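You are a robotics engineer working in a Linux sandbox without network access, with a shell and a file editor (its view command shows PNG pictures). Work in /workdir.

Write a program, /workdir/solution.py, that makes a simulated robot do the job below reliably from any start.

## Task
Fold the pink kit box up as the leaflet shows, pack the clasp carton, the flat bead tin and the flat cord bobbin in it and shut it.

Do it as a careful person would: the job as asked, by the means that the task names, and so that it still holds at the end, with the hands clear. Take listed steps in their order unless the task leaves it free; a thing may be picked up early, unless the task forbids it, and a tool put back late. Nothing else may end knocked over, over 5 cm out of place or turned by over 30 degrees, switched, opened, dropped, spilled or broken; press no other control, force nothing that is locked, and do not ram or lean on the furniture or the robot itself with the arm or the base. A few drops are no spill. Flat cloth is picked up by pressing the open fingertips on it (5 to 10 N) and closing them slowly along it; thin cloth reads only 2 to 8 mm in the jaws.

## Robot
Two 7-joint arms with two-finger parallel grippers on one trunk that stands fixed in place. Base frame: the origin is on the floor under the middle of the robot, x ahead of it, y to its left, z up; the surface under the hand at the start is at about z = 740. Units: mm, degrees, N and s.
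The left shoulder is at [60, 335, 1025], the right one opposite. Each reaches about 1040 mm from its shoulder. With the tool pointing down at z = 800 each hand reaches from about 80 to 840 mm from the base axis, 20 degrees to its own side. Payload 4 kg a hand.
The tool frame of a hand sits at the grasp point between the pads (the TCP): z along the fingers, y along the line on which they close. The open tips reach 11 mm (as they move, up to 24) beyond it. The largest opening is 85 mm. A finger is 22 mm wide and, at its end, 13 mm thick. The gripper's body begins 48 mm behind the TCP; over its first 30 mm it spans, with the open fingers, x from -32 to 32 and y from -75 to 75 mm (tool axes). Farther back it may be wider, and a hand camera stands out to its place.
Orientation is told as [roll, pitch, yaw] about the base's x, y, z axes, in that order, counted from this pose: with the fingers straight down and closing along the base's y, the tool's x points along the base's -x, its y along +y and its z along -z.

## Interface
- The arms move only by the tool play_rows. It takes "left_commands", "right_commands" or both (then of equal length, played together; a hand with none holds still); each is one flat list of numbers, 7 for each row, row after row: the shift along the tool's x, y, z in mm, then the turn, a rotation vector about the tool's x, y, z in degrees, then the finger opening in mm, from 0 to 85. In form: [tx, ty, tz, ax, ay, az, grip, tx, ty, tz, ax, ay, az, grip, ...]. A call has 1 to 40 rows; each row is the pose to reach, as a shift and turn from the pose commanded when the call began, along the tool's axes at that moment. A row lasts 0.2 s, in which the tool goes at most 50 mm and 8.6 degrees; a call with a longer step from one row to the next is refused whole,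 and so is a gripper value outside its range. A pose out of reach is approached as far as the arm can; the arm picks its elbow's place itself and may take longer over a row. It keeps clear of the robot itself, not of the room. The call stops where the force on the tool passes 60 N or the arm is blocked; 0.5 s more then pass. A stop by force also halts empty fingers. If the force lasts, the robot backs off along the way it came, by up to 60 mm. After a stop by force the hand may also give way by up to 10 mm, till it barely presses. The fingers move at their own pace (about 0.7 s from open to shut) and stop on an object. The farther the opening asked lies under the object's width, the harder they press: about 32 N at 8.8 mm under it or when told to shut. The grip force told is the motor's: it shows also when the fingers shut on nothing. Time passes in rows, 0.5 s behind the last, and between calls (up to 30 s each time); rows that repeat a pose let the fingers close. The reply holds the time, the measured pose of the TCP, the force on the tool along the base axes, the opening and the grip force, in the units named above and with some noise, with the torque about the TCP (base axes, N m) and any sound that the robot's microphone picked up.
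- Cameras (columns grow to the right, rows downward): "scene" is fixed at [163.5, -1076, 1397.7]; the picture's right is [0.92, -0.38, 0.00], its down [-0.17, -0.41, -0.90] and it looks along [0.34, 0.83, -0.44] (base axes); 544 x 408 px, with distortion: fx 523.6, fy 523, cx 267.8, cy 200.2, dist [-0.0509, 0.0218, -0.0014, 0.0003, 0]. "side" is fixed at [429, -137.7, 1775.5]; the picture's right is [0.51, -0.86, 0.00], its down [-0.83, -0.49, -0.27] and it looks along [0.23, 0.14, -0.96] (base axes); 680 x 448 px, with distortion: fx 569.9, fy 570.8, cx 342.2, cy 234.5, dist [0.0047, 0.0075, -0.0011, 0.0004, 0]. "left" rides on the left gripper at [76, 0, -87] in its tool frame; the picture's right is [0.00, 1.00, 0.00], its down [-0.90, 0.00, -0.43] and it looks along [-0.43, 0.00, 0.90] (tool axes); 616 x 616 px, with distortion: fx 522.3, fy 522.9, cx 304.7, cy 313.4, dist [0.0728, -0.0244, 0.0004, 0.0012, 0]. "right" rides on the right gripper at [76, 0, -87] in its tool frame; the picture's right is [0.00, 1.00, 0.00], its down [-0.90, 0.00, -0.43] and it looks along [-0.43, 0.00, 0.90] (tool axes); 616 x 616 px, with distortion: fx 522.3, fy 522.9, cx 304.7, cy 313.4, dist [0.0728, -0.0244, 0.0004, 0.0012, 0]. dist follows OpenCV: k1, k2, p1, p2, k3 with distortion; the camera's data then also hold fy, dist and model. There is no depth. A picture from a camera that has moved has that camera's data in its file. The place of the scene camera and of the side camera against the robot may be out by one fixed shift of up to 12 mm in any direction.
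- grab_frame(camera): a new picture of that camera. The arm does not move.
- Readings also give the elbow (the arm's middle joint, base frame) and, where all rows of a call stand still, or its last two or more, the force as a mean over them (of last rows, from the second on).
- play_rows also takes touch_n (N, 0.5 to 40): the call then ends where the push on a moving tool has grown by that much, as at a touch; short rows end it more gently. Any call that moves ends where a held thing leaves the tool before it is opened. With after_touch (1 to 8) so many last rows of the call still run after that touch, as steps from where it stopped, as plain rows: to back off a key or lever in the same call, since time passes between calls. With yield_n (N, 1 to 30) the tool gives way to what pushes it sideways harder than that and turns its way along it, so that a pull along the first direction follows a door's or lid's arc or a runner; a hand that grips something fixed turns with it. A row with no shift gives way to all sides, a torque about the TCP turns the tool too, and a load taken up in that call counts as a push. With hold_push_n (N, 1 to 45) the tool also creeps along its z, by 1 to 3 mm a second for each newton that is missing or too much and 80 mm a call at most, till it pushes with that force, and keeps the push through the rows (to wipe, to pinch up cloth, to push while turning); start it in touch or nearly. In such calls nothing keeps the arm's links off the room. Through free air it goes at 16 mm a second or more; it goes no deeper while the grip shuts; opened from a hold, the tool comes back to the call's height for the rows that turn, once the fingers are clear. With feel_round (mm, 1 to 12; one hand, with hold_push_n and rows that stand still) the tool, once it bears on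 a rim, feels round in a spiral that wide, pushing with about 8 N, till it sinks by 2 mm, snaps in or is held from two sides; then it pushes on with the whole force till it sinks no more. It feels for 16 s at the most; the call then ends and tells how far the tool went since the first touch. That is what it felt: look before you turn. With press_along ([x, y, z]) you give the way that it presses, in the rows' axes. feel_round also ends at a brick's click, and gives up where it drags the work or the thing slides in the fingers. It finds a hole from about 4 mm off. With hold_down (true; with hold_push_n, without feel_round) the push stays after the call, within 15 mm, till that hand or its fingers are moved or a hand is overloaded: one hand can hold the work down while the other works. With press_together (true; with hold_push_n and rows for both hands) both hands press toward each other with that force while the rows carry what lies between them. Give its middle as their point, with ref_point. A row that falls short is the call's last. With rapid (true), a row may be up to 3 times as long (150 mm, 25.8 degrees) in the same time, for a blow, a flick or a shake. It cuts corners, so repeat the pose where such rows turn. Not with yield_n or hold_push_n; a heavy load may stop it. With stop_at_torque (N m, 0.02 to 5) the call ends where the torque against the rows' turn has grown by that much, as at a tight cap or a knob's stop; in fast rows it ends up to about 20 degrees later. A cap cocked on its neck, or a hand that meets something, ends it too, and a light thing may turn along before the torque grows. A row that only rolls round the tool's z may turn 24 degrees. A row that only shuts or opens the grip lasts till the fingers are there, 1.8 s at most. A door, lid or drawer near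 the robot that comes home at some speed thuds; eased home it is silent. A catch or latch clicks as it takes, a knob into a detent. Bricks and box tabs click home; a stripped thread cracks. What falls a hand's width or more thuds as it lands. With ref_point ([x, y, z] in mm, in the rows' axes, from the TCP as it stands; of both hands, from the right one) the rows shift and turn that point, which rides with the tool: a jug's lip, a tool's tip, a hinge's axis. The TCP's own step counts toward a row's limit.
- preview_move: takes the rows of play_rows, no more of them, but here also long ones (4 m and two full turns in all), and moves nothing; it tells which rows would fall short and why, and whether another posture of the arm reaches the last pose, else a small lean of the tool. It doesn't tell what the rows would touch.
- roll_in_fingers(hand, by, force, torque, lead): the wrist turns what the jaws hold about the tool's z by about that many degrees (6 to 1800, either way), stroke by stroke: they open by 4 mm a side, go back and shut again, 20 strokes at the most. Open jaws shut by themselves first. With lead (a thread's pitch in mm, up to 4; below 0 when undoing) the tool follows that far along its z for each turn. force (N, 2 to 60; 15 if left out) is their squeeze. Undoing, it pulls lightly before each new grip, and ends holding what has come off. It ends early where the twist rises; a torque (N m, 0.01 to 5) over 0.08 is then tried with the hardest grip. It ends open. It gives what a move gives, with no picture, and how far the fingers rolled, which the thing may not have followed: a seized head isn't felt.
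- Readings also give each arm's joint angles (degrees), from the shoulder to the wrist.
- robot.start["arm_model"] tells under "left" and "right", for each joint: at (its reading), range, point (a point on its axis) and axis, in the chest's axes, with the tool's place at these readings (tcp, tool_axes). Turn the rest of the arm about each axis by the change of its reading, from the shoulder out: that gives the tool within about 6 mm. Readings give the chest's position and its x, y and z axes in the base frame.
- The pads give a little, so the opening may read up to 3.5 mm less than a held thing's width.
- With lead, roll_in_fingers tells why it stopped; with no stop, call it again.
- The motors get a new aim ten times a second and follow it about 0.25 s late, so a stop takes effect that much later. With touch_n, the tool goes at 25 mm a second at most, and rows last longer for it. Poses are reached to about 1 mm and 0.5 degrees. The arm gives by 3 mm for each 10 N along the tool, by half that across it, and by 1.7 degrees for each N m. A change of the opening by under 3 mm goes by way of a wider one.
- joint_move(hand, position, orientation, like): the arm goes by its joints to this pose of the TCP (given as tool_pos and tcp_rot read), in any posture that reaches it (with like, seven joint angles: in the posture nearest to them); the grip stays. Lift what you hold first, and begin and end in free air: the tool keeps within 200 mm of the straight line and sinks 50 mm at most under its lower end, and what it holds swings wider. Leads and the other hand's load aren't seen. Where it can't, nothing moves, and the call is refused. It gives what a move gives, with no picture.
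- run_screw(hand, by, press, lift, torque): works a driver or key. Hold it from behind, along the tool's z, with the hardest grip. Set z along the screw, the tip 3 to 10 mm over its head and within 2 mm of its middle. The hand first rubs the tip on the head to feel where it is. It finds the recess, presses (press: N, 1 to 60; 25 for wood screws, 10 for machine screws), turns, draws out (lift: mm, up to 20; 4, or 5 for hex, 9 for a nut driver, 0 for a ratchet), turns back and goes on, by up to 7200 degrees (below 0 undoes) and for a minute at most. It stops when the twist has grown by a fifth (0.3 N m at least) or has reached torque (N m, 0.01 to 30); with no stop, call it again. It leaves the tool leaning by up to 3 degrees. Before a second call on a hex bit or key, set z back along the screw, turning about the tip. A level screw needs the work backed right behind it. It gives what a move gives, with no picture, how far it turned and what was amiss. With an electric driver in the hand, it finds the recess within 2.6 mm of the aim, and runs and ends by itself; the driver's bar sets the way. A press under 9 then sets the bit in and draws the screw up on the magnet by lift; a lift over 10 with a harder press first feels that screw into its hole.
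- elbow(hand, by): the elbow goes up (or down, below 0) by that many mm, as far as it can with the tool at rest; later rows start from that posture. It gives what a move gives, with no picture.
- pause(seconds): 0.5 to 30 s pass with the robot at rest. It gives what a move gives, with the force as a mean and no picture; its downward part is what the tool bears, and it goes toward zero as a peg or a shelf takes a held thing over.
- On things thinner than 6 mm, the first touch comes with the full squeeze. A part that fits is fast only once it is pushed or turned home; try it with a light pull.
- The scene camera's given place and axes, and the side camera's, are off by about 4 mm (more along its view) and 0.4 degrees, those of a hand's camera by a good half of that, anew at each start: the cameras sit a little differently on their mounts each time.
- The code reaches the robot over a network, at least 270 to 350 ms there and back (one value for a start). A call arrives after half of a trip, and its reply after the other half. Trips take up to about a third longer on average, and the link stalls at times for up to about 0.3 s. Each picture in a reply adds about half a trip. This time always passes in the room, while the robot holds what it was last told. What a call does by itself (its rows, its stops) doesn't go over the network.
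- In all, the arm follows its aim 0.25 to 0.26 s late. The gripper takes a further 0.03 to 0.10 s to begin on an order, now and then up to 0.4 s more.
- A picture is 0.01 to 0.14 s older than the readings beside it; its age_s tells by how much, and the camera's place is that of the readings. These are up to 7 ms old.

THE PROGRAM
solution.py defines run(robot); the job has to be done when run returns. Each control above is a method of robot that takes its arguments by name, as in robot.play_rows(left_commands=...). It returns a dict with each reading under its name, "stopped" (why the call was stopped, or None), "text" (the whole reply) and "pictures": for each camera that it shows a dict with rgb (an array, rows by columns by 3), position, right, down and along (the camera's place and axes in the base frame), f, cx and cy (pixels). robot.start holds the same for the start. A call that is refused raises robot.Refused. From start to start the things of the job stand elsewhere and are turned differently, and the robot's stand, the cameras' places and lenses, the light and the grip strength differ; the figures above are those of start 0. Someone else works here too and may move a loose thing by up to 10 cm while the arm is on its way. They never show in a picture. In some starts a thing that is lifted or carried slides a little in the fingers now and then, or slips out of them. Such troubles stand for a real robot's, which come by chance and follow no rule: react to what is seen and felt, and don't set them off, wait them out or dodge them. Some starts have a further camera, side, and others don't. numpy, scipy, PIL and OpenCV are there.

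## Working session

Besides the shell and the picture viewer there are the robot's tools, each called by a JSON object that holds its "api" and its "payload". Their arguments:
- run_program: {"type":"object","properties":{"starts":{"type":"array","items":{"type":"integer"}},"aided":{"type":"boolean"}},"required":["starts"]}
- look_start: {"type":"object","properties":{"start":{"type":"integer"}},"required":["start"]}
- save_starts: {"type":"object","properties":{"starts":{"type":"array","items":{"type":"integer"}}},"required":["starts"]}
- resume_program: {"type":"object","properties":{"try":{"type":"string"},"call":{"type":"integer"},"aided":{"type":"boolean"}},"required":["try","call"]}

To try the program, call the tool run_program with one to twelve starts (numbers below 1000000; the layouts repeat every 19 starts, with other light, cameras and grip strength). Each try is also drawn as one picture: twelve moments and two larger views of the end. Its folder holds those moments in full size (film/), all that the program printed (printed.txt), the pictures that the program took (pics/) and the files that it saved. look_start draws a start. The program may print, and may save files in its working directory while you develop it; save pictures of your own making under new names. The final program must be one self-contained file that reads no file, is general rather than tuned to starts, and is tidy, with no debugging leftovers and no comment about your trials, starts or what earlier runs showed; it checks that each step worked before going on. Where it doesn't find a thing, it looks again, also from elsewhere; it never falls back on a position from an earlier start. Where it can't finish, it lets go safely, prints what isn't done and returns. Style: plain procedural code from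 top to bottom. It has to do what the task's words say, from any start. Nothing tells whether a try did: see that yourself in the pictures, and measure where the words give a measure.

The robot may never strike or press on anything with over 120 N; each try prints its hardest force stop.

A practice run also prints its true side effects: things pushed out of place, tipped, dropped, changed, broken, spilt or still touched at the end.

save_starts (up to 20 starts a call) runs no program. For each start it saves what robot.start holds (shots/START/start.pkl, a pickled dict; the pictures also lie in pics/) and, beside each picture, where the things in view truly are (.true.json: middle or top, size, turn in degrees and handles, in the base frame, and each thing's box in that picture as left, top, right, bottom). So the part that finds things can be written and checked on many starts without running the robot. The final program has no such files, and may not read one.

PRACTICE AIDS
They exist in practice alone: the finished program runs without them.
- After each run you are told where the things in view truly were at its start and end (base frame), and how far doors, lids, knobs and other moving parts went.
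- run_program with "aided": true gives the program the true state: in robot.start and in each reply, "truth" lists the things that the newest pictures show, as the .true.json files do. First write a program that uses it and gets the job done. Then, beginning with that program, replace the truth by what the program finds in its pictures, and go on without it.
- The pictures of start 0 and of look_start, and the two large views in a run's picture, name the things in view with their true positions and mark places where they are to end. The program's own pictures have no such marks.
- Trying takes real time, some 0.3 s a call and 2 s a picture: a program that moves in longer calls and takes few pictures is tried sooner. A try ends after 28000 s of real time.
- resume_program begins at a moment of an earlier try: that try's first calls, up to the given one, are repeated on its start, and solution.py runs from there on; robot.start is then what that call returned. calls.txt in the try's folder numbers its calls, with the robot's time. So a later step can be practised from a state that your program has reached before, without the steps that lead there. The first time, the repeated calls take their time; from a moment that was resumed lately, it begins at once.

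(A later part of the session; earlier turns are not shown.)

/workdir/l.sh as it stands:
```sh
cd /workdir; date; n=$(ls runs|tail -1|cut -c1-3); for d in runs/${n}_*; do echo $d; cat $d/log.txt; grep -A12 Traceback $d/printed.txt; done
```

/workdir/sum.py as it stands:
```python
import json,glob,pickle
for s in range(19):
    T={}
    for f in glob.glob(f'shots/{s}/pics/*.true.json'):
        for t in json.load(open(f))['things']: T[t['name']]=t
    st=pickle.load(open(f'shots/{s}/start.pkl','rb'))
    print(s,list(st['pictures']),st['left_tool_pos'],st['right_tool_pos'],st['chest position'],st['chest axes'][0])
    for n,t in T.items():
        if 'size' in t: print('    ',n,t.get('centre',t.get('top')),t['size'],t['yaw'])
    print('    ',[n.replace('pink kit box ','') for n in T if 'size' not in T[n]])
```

View /workdir/pics/leaf.png

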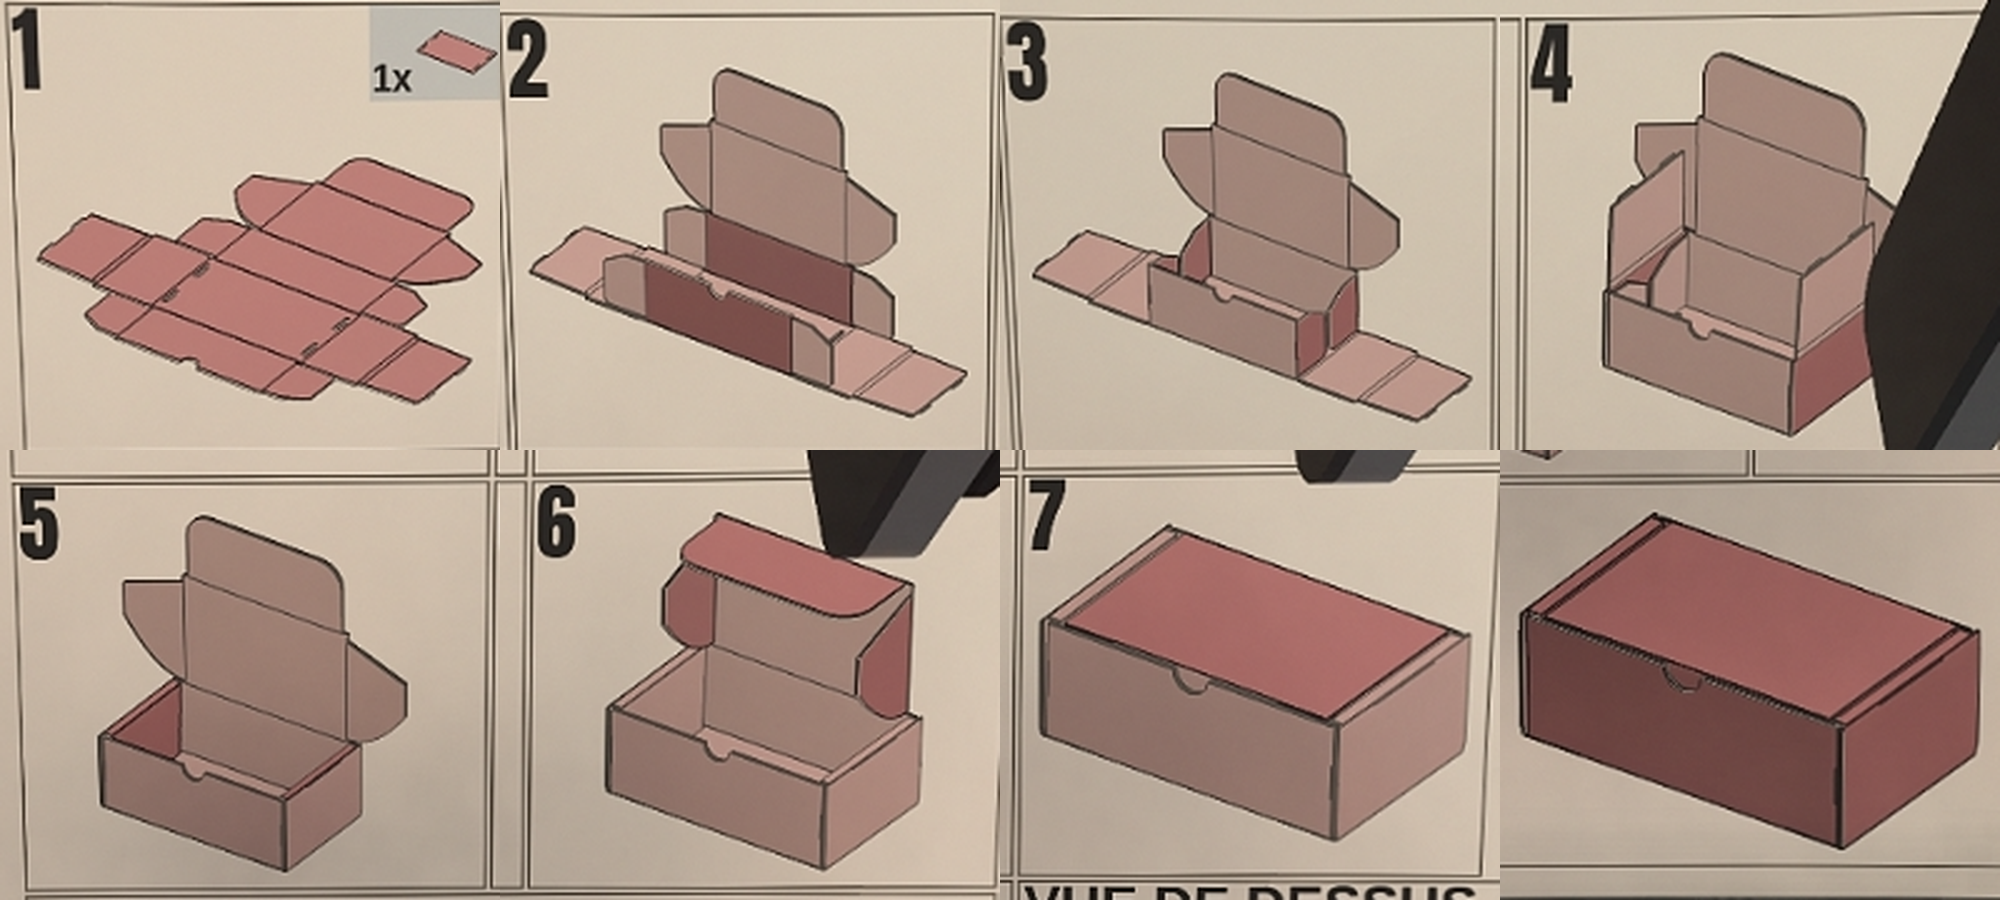

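```bash
cd /workdir; sh l.sh; ls runs/026_start18; python3 sum.py; cat dev/kin.py dev/rect.py dev/mont.py
```

```text
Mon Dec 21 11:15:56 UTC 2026
runs/026_start18
before #2 t17 | l [107.3 231.9   3.9] F[0 0 0] | r [-0.1 36.2  3.3] F[1 1 3] g85.1 |  box [0 0 1] 0 t0
raised #3 t18 | l [106.7 231.3   3.7] F[ 0 -1  0] | r [ 0.4 35.4 16.5] F[0 0 0] g85.1 |  box [0 0 1] 0 t0
raised #4 t19 | l [106.8 231.3   3.6] F[0 0 1] | r [ 0.2 35.3 30.7] F[-1 -1  0] g85.1 |  box [0 0 1] 0 t0
held #6 t23 | l [106.8 231.    4. ] F[0 0 0] | r [  1.6 -15.2   5.7] F[ 3 -4 25] g85.3 |  box [0 0 1] 0 t0
lift1 #7 t30 | l [108.4 176.9 111.4] F[3 7 4] | r [  1.2 -15.5   5.6] F[ 2 -4 25] g85.3 | bw=35 llw=9 lid=15 box [ 0 -1  1] 0 t0
under #8 t36 | l [ 71.3 250.   10. ] F[3 1 3] | bw=10 box [ 0 -1  1] 0 t0
105 #9 t42 | l [ 64.8  13.  190.9] F[0 1 0] | bw=101 lid=8 box [0 0 1] 0 t0
flap #14 t56 | l [ 67.7 233.9  66.4] F[ 0  1 -1] | r [170.8   1.8   4. ] F[-2 -3 34] g85.6 |  box [0 0 2] 0 t0
   J l [-20  77 -51  69 -16  40 106] el [ 440  478 1122] r [  2  42  -2 112 -28  29 -68] el [ 341 -324 1336]
pressed #16 t68 | l [ 0.6 13.1 32.5] F[ 1  1 11] | r [170.9   1.8   4. ] F[-2 -3 34] g85.6 | bw=148 lbe=-28 lid=2 rbe=-28 box [0 0 1] 0 t0
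B done #18 t74 | l [219.1  59.6 198.9] F[ 0 -1  0] | r [170.9   1.8   3.9] F[-1 -5 32] g85.6 | bw=85 lbe=-11 rbe=-11 box [0 1 2] 0 t0
F 45 #19 t81 | l [ -66.6 -121.    28.7] F[  2 -11   0] | r [171.3   3.5   3.7] F[ 0  0 32] g86.0 | bw=84 fw=15 rbe=-11 riw=4 row=-4 rwt=3 box [ 2 13 16] -2 t3
F 90 #20 t84 | l [-67.8 -65.6  53.3] F[ 1 -1  0] | r [171.1   3.4   3.3] F[-1 -1 34] g86.5 | bw=84 fw=8 rbe=-11 box [ 1 13  2] -2 t0
F pressed #21 t87 | l [-67.7 -12.8  23.5] F[0 0 0] | bw=84 fw=8 lbe=-10 rbe=-10 box [ 1 13  2] -2 t0
F rest #22 t94 | l [ -68.3 -100.    47.9] F[ 0  0 -1] | bw=84 fw=8 rbe=-10 box [ 1 13  2] -2 t0
F pressed #23 t97 | l [-67.5 -11.5  23.9] F[0 0 0] | bw=84 fw=8 lbe=-10 rbe=-10 box [ 1 13  2] -2 t0
F rest #24 t121 | l [ -68.3 -100.2   46.4] F[ 0  0 -1] | bw=84 fw=8 rbe=-10 box [ 1 12  2] -2 t0
F done #26 t122 | l [ -30.7 -130.4   98.3] F[-1  0  0] | r [171.1   2.9   3.6] F[-1 -3 34] g85.6 | bw=84 fw=8 rbe=-10 box [ 1 12  2] -2 t0
ear 1 #30 t132 | l [110.9 -52.1  14.9] F[ 0 -1  1] g44.9 | fw=4 lbe=-10 rbe=-10 box [ 7 15  2] -4 t0
ear 3 #31 t136 | l [ 70.3 -53.9  38.2] F[1 0 0] g44.9 | fw=6 lbe=-10 rbe=-10 box [ 7 15  2] -4 t0
ear 4 #32 t141 | l [ 62.8 -52.   38.6] F[0 0 0] g12.4 | fw=6 lbe=-10 rbe=-10 box [ 7 15  2] -4 t0
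ear done #33 t144 | l [190.5 -59.2  60.2] F[0 0 1] g45.1 | bw=84 rbe=-10 box [ 7 15  1] -4 t0
ear 1 #36 t150 | l [111.1  52.7  15.8] F[1 1 0] g45.1 | bw=92 lbe=66 rbe=-10 box [0 0 2] 1 t0
ear 3 #37 t154 | l [70.5 54.8 38.2] F[0 0 0] g45.5 | bw=81 lbe=130 rbe=-10 box [-1  0  1] 1 t0
ear 4 #38 t158 | l [63.6 53.  38. ] F[ 1  0 -1] g13.1 | bw=84 lbe=161 rbe=-10 box [-1  0  2] 1 t0
ear done #39 t161 | l [190.4  58.8  60.1] F[-1  0  0] g45.7 | lbe=91 rbe=-10 box [-1  0  1] 1 t0
    !! stopped in row 8 (right hand): the force on the tool passed its limit at 60 N (the readings are from after the stop); the commanded pose is now the measured one
    !! stopped in row 10 (left hand): the held thing left the tool; the commanded pose is now the measured one
ear 1 #47 t180 | r [111.3 -51.8  15.1] F[0 0 1] g45.3 | fw=6 lbe=91 box [-19  27   1] 4 t0
ear 3 #48 t183 | r [ 70.7 -53.3  38.4] F[0 0 0] g45.3 | fw=6 lbe=91 box [-19  27   1] 4 t0
ear 4 #49 t187 | r [ 62.3 -51.6  38.6] F[0 0 1] g12.5 | fw=6 lbe=91 box [-19  27   1] 4 t0
ear done #50 t190 | r [191.5 -59.4  59.6] F[0 0 0] g45.5 | bw=77 lbe=91 box [-19  27   1] 4 t0
ear 1 #53 t197 | r [111.8  50.8  15.6] F[0 0 0] g45.5 | bw=77 lbe=91 rbe=-7 box [-12 -22   1] -14 t0
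ear 3 #54 t201 | r [70.7 53.7 38.1] F[-1 -1  0] g45.5 | bw=80 lbe=91 rbe=-8 box [-40 -27   1] -12 t0
ear 4 #55 t205 | r [62.7 53.  38.4] F[0 0 2] g12.1 | bw=77 lbe=91 rbe=-12 box [-45 -25   2] -10 t0
ear done #56 t208 | r [190.8  60.6  59.5] F[0 0 0] g45.7 | bw=77 fw=6 lbe=91 rbe=-7 box [-45 -28   1] -11 t0
ears done #58 t216 | l [252.    2.1 152.9] F[-2  0  1] | r [250.4   0.1 150.3] F[0 0 0] | lbe=91 rbe=-7 box [-45 -28   1] -11 t0
calls.txt
film
film.png
log.txt
pics
printed.txt
solution.py
0 ['scene', 'right', 'left', 'side'] [517.8, 164.9, 982.8] [512.9, -278.8, 1021.8] [0.1, 0.1, 1024.8] [1.0, 0.0, 0.0]
     pink kit box [551.0, 30.0, 741.0] [186.0, 108.0, 3.0] -54.0
     clasp carton [720.0, -357.0, 748.0] [56.0, 38.0, 16.0] 116.0
     pink kit box inside [554.0, 33.0, 743.0] [142.0, 81.0] -54.0
     flat bead tin [783.0, -52.0, 748.0] [50.0, 50.0, 16.0] 27.0
     flat cord bobbin [714.0, 315.0, 748.0] [50.0, 50.0, 16.0] 113.0
     ['left back ear', 'left outer wall', 'left wall top', 'left inner wall', 'left lid wing', 'back wall', 'left front ear', 'lid', 'front wall', 'right front ear', 'tuck flap']
1 ['scene', 'right', 'left', 'side'] [514.9, 173.3, 987.6] [450.6, -304.0, 1069.7] [-0.0, -0.1, 1024.8] [1.0, -0.0002, 0.0]
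     pink kit box [501.0, -43.0, 741.0] [186.0, 108.0, 3.0] -77.0
     clasp carton [748.0, -319.0, 748.0] [56.0, 38.0, 16.0] -55.0
     pink kit box inside [505.0, -42.0, 743.0] [142.0, 81.0] -77.0
     flat bead tin [666.0, -213.0, 748.0] [50.0, 50.0, 16.0] -24.0
     flat cord bobbin [580.0, 248.0, 748.0] [50.0, 50.0, 16.0] -78.0
     ['left inner wall', 'left wall top', 'left back ear', 'left outer wall', 'left lid wing', 'left front ear', 'back wall', 'lid', 'right inner wall', 'right front ear', 'right wall top']
2 ['scene', 'right', 'left', 'side'] [526.2, 136.1, 1016.9] [482.6, -249.8, 1009.5] [-0.0, -0.1, 1024.9] [1.0, 0.0, 0.0]
     pink kit box [406.0, 30.0, 741.0] [186.0, 108.0, 3.0] -127.0
     clasp carton [641.0, -303.0, 748.0] [56.0, 38.0, 16.0] -119.0
     pink kit box inside [409.0, 28.0, 743.0] [142.0, 81.0] -127.0
     flat bead tin [475.0, -295.0, 748.0] [50.0, 50.0, 16.0] 73.0
     flat cord bobbin [518.0, 296.0, 748.0] [50.0, 50.0, 16.0] -6.0
     ['left wall top', 'left outer wall', 'left inner wall', 'right lid wing', 'left back ear', 'left front ear', 'right back ear', 'left lid wing', 'tuck flap', 'back wall', 'lid']
3 ['scene', 'right', 'left', 'side'] [449.5, 96.8, 1043.1] [522.8, -400.0, 1043.3] [0.0, -0.0, 1024.7] [1.0, -0.0002, 0.0]
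     pink kit box [418.0, -125.0, 741.0] [186.0, 108.0, 3.0] -80.0
     clasp carton [596.0, -345.0, 748.0] [56.0, 38.0, 16.0] 156.0
     pink kit box inside [422.0, -125.0, 743.0] [142.0, 81.0] -80.0
     flat bead tin [709.0, -220.0, 748.0] [50.0, 50.0, 16.0] -113.0
     flat cord bobbin [576.0, 147.0, 748.0] [50.0, 50.0, 16.0] 82.0
     ['left inner wall', 'left wall top', 'left back ear', 'right inner wall', 'left outer wall', 'right wall top', 'left lid wing', 'right outer wall', 'right back ear', 'left front ear', 'back wall']
4 ['scene', 'right', 'left', 'side'] [504.3, 202.6, 1039.0] [483.5, -247.9, 1023.7] [-0.0, -0.1, 1024.7] [1.0, 0.0, 0.0]
     pink kit box [451.0, 54.0, 741.0] [186.0, 108.0, 3.0] -82.0
     clasp carton [778.0, -283.0, 748.0] [56.0, 38.0, 16.0] 3.0
     pink kit box inside [455.0, 54.0, 743.0] [142.0, 81.0] -82.0
     flat bead tin [603.0, -129.0, 748.0] [50.0, 50.0, 16.0] 0.0
     flat cord bobbin [658.0, 294.0, 748.0] [50.0, 50.0, 16.0] 162.0
     ['left back ear', 'right inner wall', 'left outer wall', 'left wall top', 'left inner wall', 'right wall top', 'left lid wing', 'back wall', 'right outer wall', 'left front ear', 'lid']
5 ['scene', 'right', 'left', 'side'] [552.0, 298.1, 983.9] [496.7, -220.9, 1065.7] [0.1, -0.1, 1024.6] [1.0, -0.0002, 0.0]
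     pink kit box [481.0, 94.0, 741.0] [186.0, 108.0, 3.0] -92.0
     clasp carton [715.0, -235.0, 748.0] [56.0, 38.0, 16.0] 102.0
     pink kit box inside [485.0, 93.0, 743.0] [142.0, 81.0] -92.0
     flat bead tin [611.0, -175.0, 748.0] [50.0, 50.0, 16.0] 90.0
     flat cord bobbin [755.0, 236.0, 748.0] [50.0, 50.0, 16.0] -169.0
     ['left inner wall', 'left wall top', 'left back ear', 'left outer wall', 'left lid wing', 'left front ear', 'back wall', 'lid', 'right inner wall', 'front wall', 'right wall top']
6 ['scene', 'right', 'left', 'side'] [453.2, 78.2, 1079.9] [518.6, -352.8, 1016.3] [0.1, -0.1, 1024.8] [1.0, -0.0002, 0.0]
     pink kit box [466.0, -117.0, 741.0] [186.0, 108.0, 3.0] -72.0
     clasp carton [642.0, -368.0, 748.0] [56.0, 38.0, 16.0] -39.0
     pink kit box inside [470.0, -115.0, 743.0] [142.0, 81.0] -72.0
     flat bead tin [664.0, -226.0, 748.0] [50.0, 50.0, 16.0] -46.0
     flat cord bobbin [674.0, 368.0, 748.0] [50.0, 50.0, 16.0] 26.0
     ['right inner wall', 'right wall top', 'right outer wall', 'right front ear', 'right back ear', 'left inner wall', 'left wall top', 'left outer wall', 'left back ear', 'right lid wing', 'left lid wing']
7 ['scene', 'right', 'left', 'side'] [450.0, 94.5, 1046.2] [475.4, -263.3, 1034.0] [0.1, -0.0, 1024.8] [1.0, -0.0002, 0.0]
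     pink kit box [588.0, 13.0, 741.0] [186.0, 108.0, 3.0] -121.0
     clasp carton [737.0, -338.0, 748.0] [56.0, 38.0, 16.0] 85.0
     pink kit box inside [592.0, 11.0, 743.0] [142.0, 81.0] -121.0
     flat bead tin [610.0, -256.0, 748.0] [50.0, 50.0, 16.0] -35.0
     flat cord bobbin [802.0, 137.0, 748.0] [50.0, 50.0, 16.0] -24.0
     ['right inner wall', 'front wall', 'right wall top', 'right front ear', 'left front ear', 'right outer wall', 'right back ear', 'left outer wall', 'right lid wing', 'left wall top', 'back wall']
8 ['scene', 'right', 'left', 'side'] [501.0, 210.1, 994.1] [518.4, -255.7, 1010.5] [-0.0, -0.2, 1024.8] [1.0, 0.0, 0.0]
     pink kit box [535.0, -21.0, 741.0] [186.0, 108.0, 3.0] -72.0
     clasp carton [824.0, -261.0, 748.0] [56.0, 38.0, 16.0] -53.0
     pink kit box inside [539.0, -20.0, 743.0] [142.0, 81.0] -72.0
     flat bead tin [572.0, -312.0, 748.0] [50.0, 50.0, 16.0] 43.0
     flat cord bobbin [659.0, 308.0, 748.0] [50.0, 50.0, 16.0] -132.0
     ['left inner wall', 'left wall top', 'left outer wall', 'left back ear', 'right inner wall', 'right wall top', 'right front ear', 'right outer wall', 'left front ear', 'left lid wing', 'right back ear']
9 ['scene', 'right', 'left', 'side'] [437.4, 141.8, 1058.9] [420.7, -185.4, 1077.4] [0.0, 0.0, 1024.7] [1.0, -0.0002, 0.0]
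     pink kit box [585.0, 52.0, 741.0] [186.0, 108.0, 3.0] -110.0
     clasp carton [801.0, -266.0, 748.0] [56.0, 38.0, 16.0] 17.0
     pink kit box inside [589.0, 50.0, 743.0] [142.0, 81.0] -110.0
     flat bead tin [632.0, -271.0, 748.0] [50.0, 50.0, 16.0] -167.0
     flat cord bobbin [802.0, 279.0, 748.0] [50.0, 50.0, 16.0] -94.0
     ['front wall', 'left front ear', 'right inner wall', 'right front ear', 'right wall top', 'left outer wall', 'right outer wall', 'left wall top', 'left inner wall', 'right back ear', 'back wall']
10 ['scene', 'right', 'left', 'side'] [518.7, 162.1, 1039.2] [415.2, -197.5, 1074.6] [-0.1, -0.2, 1024.5] [1.0, -0.0002, 0.0]
     pink kit box [467.0, -32.0, 741.0] [186.0, 108.0, 3.0] -80.0
     clasp carton [636.0, -222.0, 748.0] [56.0, 38.0, 16.0] 5.0
     pink kit box inside [471.0, -32.0, 743.0] [142.0, 81.0] -80.0
     flat bead tin [599.0, -291.0, 748.0] [50.0, 50.0, 16.0] 12.0
     flat cord bobbin [584.0, 289.0, 748.0] [50.0, 50.0, 16.0] -66.0
     ['left back ear', 'left wall top', 'left inner wall', 'left outer wall', 'left lid wing', 'right front ear', 'right wall top', 'right outer wall', 'right inner wall', 'back wall', 'left front ear']
11 ['scene', 'right', 'left', 'side'] [512.3, 181.4, 973.0] [507.8, -283.2, 980.5] [-0.1, 0.1, 1024.9] [1.0, 0.0, 0.0]
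     pink kit box [526.0, -34.0, 741.0] [186.0, 108.0, 3.0] -85.0
     clasp carton [757.0, -361.0, 748.0] [56.0, 38.0, 16.0] -117.0
     pink kit box inside [530.0, -34.0, 743.0] [142.0, 81.0] -85.0
     flat bead tin [673.0, -277.0, 748.0] [50.0, 50.0, 16.0] -118.0
     flat cord bobbin [698.0, 255.0, 748.0] [50.0, 50.0, 16.0] -175.0
     ['left inner wall', 'left wall top', 'right inner wall', 'left outer wall', 'right wall top', 'left back ear', 'left front ear', 'right outer wall', 'right front ear', 'right back ear', 'left lid wing']
12 ['scene', 'right', 'left', 'side'] [451.4, 87.0, 1039.4] [446.9, -440.1, 1034.7] [0.0, -0.2, 1024.8] [1.0, 0.0, 0.0]
     pink kit box [454.0, -139.0, 741.0] [186.0, 108.0, 3.0] -91.0
     clasp carton [753.0, -335.0, 748.0] [56.0, 38.0, 16.0] 72.0
     pink kit box inside [458.0, -139.0, 743.0] [142.0, 81.0] -91.0
     flat bead tin [609.0, -382.0, 748.0] [50.0, 50.0, 16.0] -41.0
     flat cord bobbin [644.0, 102.0, 748.0] [50.0, 50.0, 16.0] -70.0
     ['left inner wall', 'left wall top', 'right inner wall', 'left outer wall', 'right wall top', 'left front ear', 'left back ear', 'right outer wall', 'right front ear', 'right back ear', 'left lid wing']
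13 ['scene', 'right', 'left', 'side'] [511.7, 182.6, 985.7] [474.2, -266.1, 1064.7] [-0.1, -0.0, 1024.8] [1.0, -0.0002, 0.0]
     pink kit box [500.0, 36.0, 741.0] [186.0, 108.0, 3.0] -86.0
     clasp carton [644.0, -313.0, 748.0] [56.0, 38.0, 16.0] -121.0
     pink kit box inside [504.0, 36.0, 743.0] [142.0, 81.0] -86.0
     flat bead tin [766.0, -217.0, 748.0] [50.0, 50.0, 16.0] -59.0
     flat cord bobbin [590.0, 268.0, 748.0] [50.0, 50.0, 16.0] -104.0
     ['left outer wall', 'left wall top', 'left inner wall', 'left back ear', 'left front ear', 'left lid wing', 'back wall', 'front wall', 'lid', 'right inner wall', 'right wall top']
14 ['scene', 'right', 'left', 'side'] [481.5, 384.2, 1014.5] [459.0, -587.9, 1068.1] [0.1, 0.0, 1024.8] [1.0, 0.0, 0.0]
     pink kit box [469.0, 133.0, 741.0] [186.0, 108.0, 3.0] -99.0
     clasp carton [546.0, -122.0, 748.0] [56.0, 38.0, 16.0] -19.0
     pink kit box inside [473.0, 133.0, 743.0] [142.0, 81.0] -99.0
     flat bead tin [685.0, -89.0, 748.0] [50.0, 50.0, 16.0] -177.0
     flat cord bobbin [691.0, 421.0, 748.0] [50.0, 50.0, 16.0] -62.0
     ['left inner wall', 'left wall top', 'left outer wall', 'left front ear', 'left back ear', 'left lid wing', 'front wall', 'back wall', 'lid']
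15 ['scene', 'right', 'left', 'side'] [483.9, 247.0, 985.6] [417.1, -193.8, 1074.6] [-0.1, -0.2, 1024.8] [1.0, -0.0002, 0.0]
     pink kit box [546.0, -5.0, 741.0] [186.0, 108.0, 3.0] 55.0
     clasp carton [707.0, -230.0, 748.0] [56.0, 38.0, 16.0] 85.0
     pink kit box inside [543.0, -3.0, 743.0] [142.0, 81.0] 55.0
     flat bead tin [702.0, -77.0, 748.0] [50.0, 50.0, 16.0] -75.0
     flat cord bobbin [671.0, 327.0, 748.0] [50.0, 50.0, 16.0] 160.0
     ['right lid wing', 'right back ear', 'lid', 'tuck flap', 'right wall top', 'right inner wall', 'right outer wall', 'back wall', 'left inner wall', 'left wall top', 'left outer wall']
16 ['scene', 'right', 'left', 'side'] [513.7, 177.0, 1037.5] [418.9, -189.4, 1078.7] [-0.1, 0.0, 1024.6] [1.0, 0.0, 0.0]
     pink kit box [500.0, -37.0, 741.0] [186.0, 108.0, 3.0] -99.0
     clasp carton [594.0, -298.0, 748.0] [56.0, 38.0, 16.0] 12.0
     pink kit box inside [504.0, -38.0, 743.0] [142.0, 81.0] -99.0
     flat bead tin [768.0, -211.0, 748.0] [50.0, 50.0, 16.0] 147.0
     flat cord bobbin [697.0, 232.0, 748.0] [50.0, 50.0, 16.0] -42.0
     ['left inner wall', 'left wall top', 'left outer wall', 'left front ear', 'left back ear', 'right wall top', 'right front ear', 'right outer wall', 'right inner wall', 'left lid wing', 'right back ear']
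17 ['scene', 'right', 'left', 'side'] [424.0, 178.3, 1064.5] [482.2, -250.8, 999.0] [0.1, -0.1, 1024.9] [1.0, 0.0, 0.0]
     pink kit box [427.0, 39.0, 741.0] [186.0, 108.0, 3.0] -53.0
     clasp carton [690.0, -198.0, 748.0] [56.0, 38.0, 16.0] -89.0
     pink kit box inside [431.0, 41.0, 743.0] [142.0, 81.0] -53.0
     flat bead tin [506.0, -265.0, 748.0] [50.0, 50.0, 16.0] -148.0
     flat cord bobbin [565.0, 328.0, 748.0] [50.0, 50.0, 16.0] -174.0
     ['right inner wall', 'right front ear', 'right wall top', 'right outer wall', 'left back ear', 'left outer wall', 'left lid wing', 'left wall top', 'back wall', 'left inner wall', 'lid']
18 ['scene', 'right', 'left', 'side'] [510.2, 186.4, 1015.9] [446.7, -309.7, 1072.0] [0.1, -0.0, 1024.7] [1.0, -0.0002, 0.0]
     pink kit box [464.0, -50.0, 741.0] [186.0, 108.0, 3.0] -88.0
     clasp carton [706.0, -337.0, 748.0] [56.0, 38.0, 16.0] 125.0
     pink kit box inside [468.0, -49.0, 743.0] [142.0, 81.0] -88.0
     flat bead tin [619.0, -238.0, 748.0] [50.0, 50.0, 16.0] -6.0
     flat cord bobbin [652.0, 243.0, 748.0] [50.0, 50.0, 16.0] 74.0
     ['left inner wall', 'left wall top', 'left outer wall', 'left back ear', 'left lid wing', 'left front ear', 'right inner wall', 'right wall top', 'right outer wall', 'back wall', 'right front ear']
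import numpy as np, pickle
from scipy.spatial.transform import Rotation as Rot
from scipy.optimize import least_squares
ST=pickle.load(open('/workdir/shots/13/start.pkl','rb')); AM=ST['arm_model']; CH=np.array(ST['chest position'])
R0=np.diag([-1.,1,-1])
def rpy(r): return Rot.from_euler('xyz', r, degrees=True).as_matrix() @ R0
def rod(a,t):
    K=np.array([[0,-a[2],a[1]],[a[2],0,-a[0]],[-a[1],a[0],0]]); return np.eye(3)+np.sin(t)*K+(1-np.cos(t))*K@K
def fk(h,q):
    m=AM[h]; R=np.eye(3); t=np.zeros(3); pts=[]; axs=[]
    for i in range(7):
        p=np.array(m['point'][i]); a=np.array(m['axis'][i]); a=a/np.linalg.norm(a)
        pts.append(R@p+t+CH); axs.append(R@a)
        Ri=rod(a,np.radians(q[i]-m['at'][i])); t=t+R@(p-Ri@p); R=R@Ri
    return R@np.array(m['tcp'])+t+CH, R@np.array(m['tool_axes']).T, np.array(pts), np.array(axs)
def ik(h,p,R,q0,iters=60,null=0.0):
    q=np.array(q0,float); lo,hi=np.array(AM[h]['range']).T
    for k in range(iters):
        pp,RR,pts,axs=fk(h,q)
        e=np.r_[p-pp,200*Rot.from_matrix(R@RR.T).as_rotvec()]
        if np.linalg.norm(e)<0.2: break
        J=np.vstack([np.cross(axs,pp-pts).T,200*axs.T])
        for _ in range(3):
            dq=np.degrees(J.T@np.linalg.solve(J@J.T+100*np.eye(6),e))
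            bad=((q>=hi-1e-6)&(dq>0))|((q<=lo+1e-6)&(dq<0))
            if not bad.any(): break
            J[:,bad]=0
        dq*=min(1,15/np.abs(dq).max()); q=np.clip(q+dq,lo,hi)
    return q,np.linalg.norm(e),pts
if __name__=='__main__':
    np.set_printoptions(precision=0,suppress=True,linewidth=200)
    for x in (420,500,580,680):
      for tilt in (30,45,60,75):
        out=[]
        for az in range(0,360,45): # direction in which the hand's body leans
            z=-np.array([np.sin(np.radians(tilt))*np.cos(np.radians(az)),np.sin(np.radians(tilt))*np.sin(np.radians(az)),np.cos(np.radians(tilt))])
            ax=np.cross([0,0,-1],z); R=rod(ax/np.linalg.norm(ax),np.radians(tilt))@rpy([0,0,150])
            q0=[-5,33,-42,82,22,73,0]
            q,e,pts=ik('left',np.array([x,0,790]),R,q0)
            out.append(f"{az}:{'X' if e>1 else ''}j6={q[5]:.0f},el={pts[3][2]:.0f}")
        print(x,tilt,*[o.ljust(21) for o in out])
import numpy as np, cv2, json
from PIL import Image
def load(f):
    c=json.load(open(f.replace('.png','.json'))); c['rgb']=np.array(Image.open(f).convert('RGB')); return c
def project(c,X):
    d=np.asarray(X,float)-np.array(c['position']); z=d@np.array(c['along']); x=d@np.array(c['right'])/z; y=d@np.array(c['down'])/z
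    k1,k2,p1,p2,k3=c['dist']; r=x*x+y*y; k=1+r*(k1+r*(k2+r*k3))
    return np.stack([c['f']*(x*k+2*p1*x*y+p2*(r+2*x*x))+c['cx'],c['fy']*(y*k+p1*(r+2*y*y)+2*p2*x*y)+c['cy']],-1)
def rect(c,ctr,yaw,ur,vr,s,z=743):
    u,v=np.meshgrid(np.arange(ur[0],ur[1],1/s),np.arange(vr[1],vr[0],-1/s)); a=np.radians(yaw)
    X=np.stack([ctr[0]+u*np.cos(a)-v*np.sin(a),ctr[1]+u*np.sin(a)+v*np.cos(a),0*u+z],-1)
    m=project(c,X).astype(np.float32); return cv2.remap(c['rgb'],m[...,0],m[...,1],cv2.INTER_CUBIC)
import sys,glob
from PIL import Image, ImageDraw
def mont(files,out,cols=3,size=None):
    ims=[Image.open(f).convert('RGB') for f in files]
    w=size or max(i.width for i in ims)
    ims=[i.resize((w,int(i.height*w/i.width)),Image.LANCZOS) for i in ims]
    h=max(i.height for i in ims); rows=(len(ims)+cols-1)//cols
    W=Image.new('RGB',(w*cols,h*rows))
    for k,(i,f) in enumerate(zip(ims,files)):
        ImageDraw.Draw(i).text((3,3),f.split('/')[-1],fill=(255,255,0))
        W.paste(i,(w*(k%cols),h*(k//cols)))
    W.save(out)
if __name__=='__main__':
    mont(sys.argv[3:],'/workdir/pics/m.png',int(sys.argv[1]),int(sys.argv[2]) or None)
```

View /workdir/pics/sides.png

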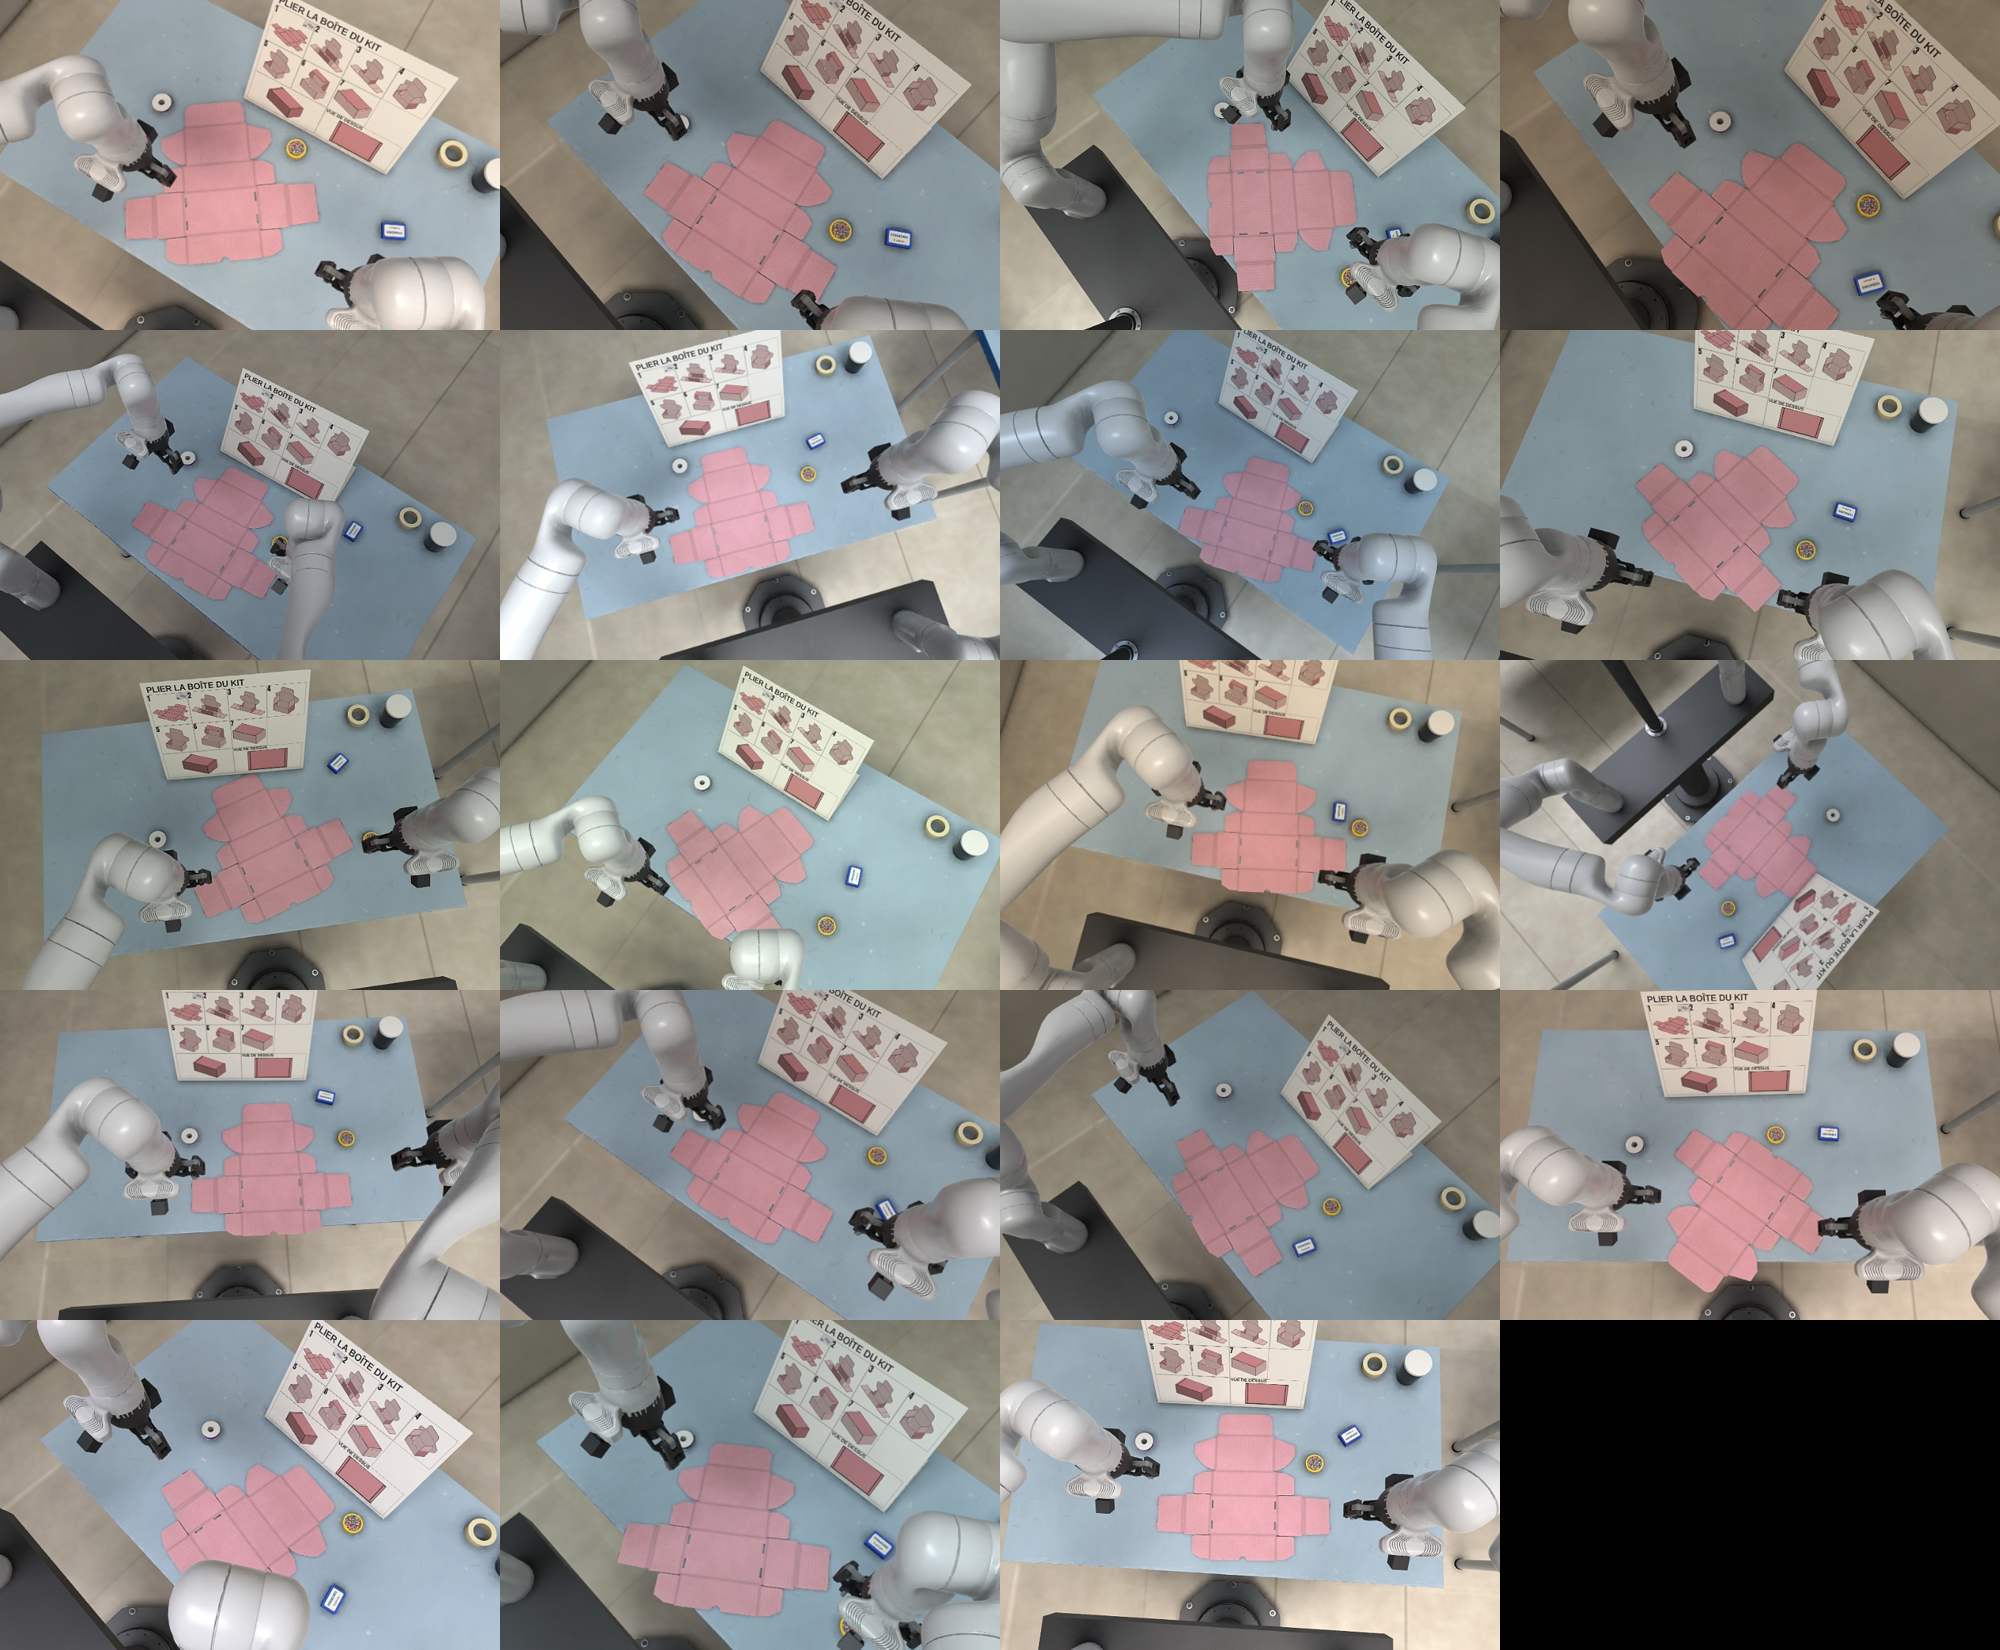

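```bash
cd /workdir; sed -n 38,50p runs/026_start18/calls.txt | cut -c1-250; ls runs/026_start18/pics runs/026_start18/film | head -60; cat runs/026_start18/printed.txt | tail -20
```

```text
38 131.8 s play_rows
39 135.9 s play_rows
40 140.7 s play_rows
41 143.9 s play_rows
42 144.2 s grab_frame
43 147.0 s play_rows
44 149.9 s play_rows
45 154.1 s play_rows
46 158.1 s play_rows
47 160.8 s play_rows
48 166.4 s play_rows
49 166.7 s grab_frame
50 170.5 s play_rows
runs/026_start18/film:
00_0s.png
01_12s.png
02_31s.png
03_44s.png
04_66s.png
05_87s.png
06_118s.png
07_141s.png
08_158s.png
09_176s.png
10_216s.png
11_217s.png

runs/026_start18/pics:
010_side.json
010_side.png
029_side.json
029_side.png
035_side.json
035_side.png
049_side.json
049_side.png
052_side.json
052_side.png
060_side.json
060_side.png
069_side.json
069_side.png
073_side.json
073_side.png
082_side.json
082_side.png
091_side.json
091_side.png
092_scene.json
092_scene.png
```

```bash
cd /workdir; sed -n 50,72p runs/026_start18/calls.txt | cut -c1-250; python3 dev/mont.py 3 600 runs/026_start18/film/08*.png runs/026_start18/pics/069_side.png runs/026_start18/pics/073_side.png
```

```text
50 170.5 s play_rows
51 172.8 s play_rows
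52 173.1 s grab_frame
53 175.8 s play_rows
54 178.5 s play_rows
55 179.6 s play_rows
56 183.1 s play_rows
57 187.2 s play_rows
58 189.8 s play_rows
59 190.2 s grab_frame
60 193.7 s play_rows
61 196.6 s play_rows
62 200.8 s play_rows
63 204.9 s play_rows
64 208.3 s play_rows
65 215.8 s play_rows
66 216.2 s grab_frame
67 216.7 s grab_frame
```

View /workdir/pics/m.png

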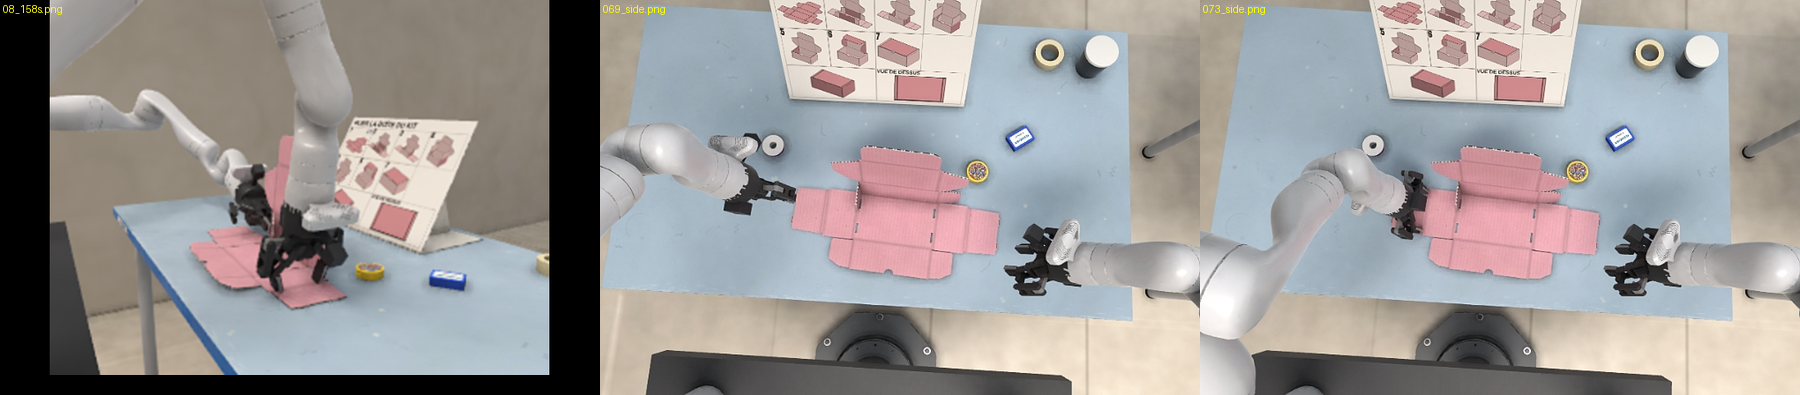

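```bash
cd /workdir; python3 dev/mont.py 2 800 runs/026_start18/film/09*.png runs/026_start18/pics/082_side.png
```

```text
(no output)
```

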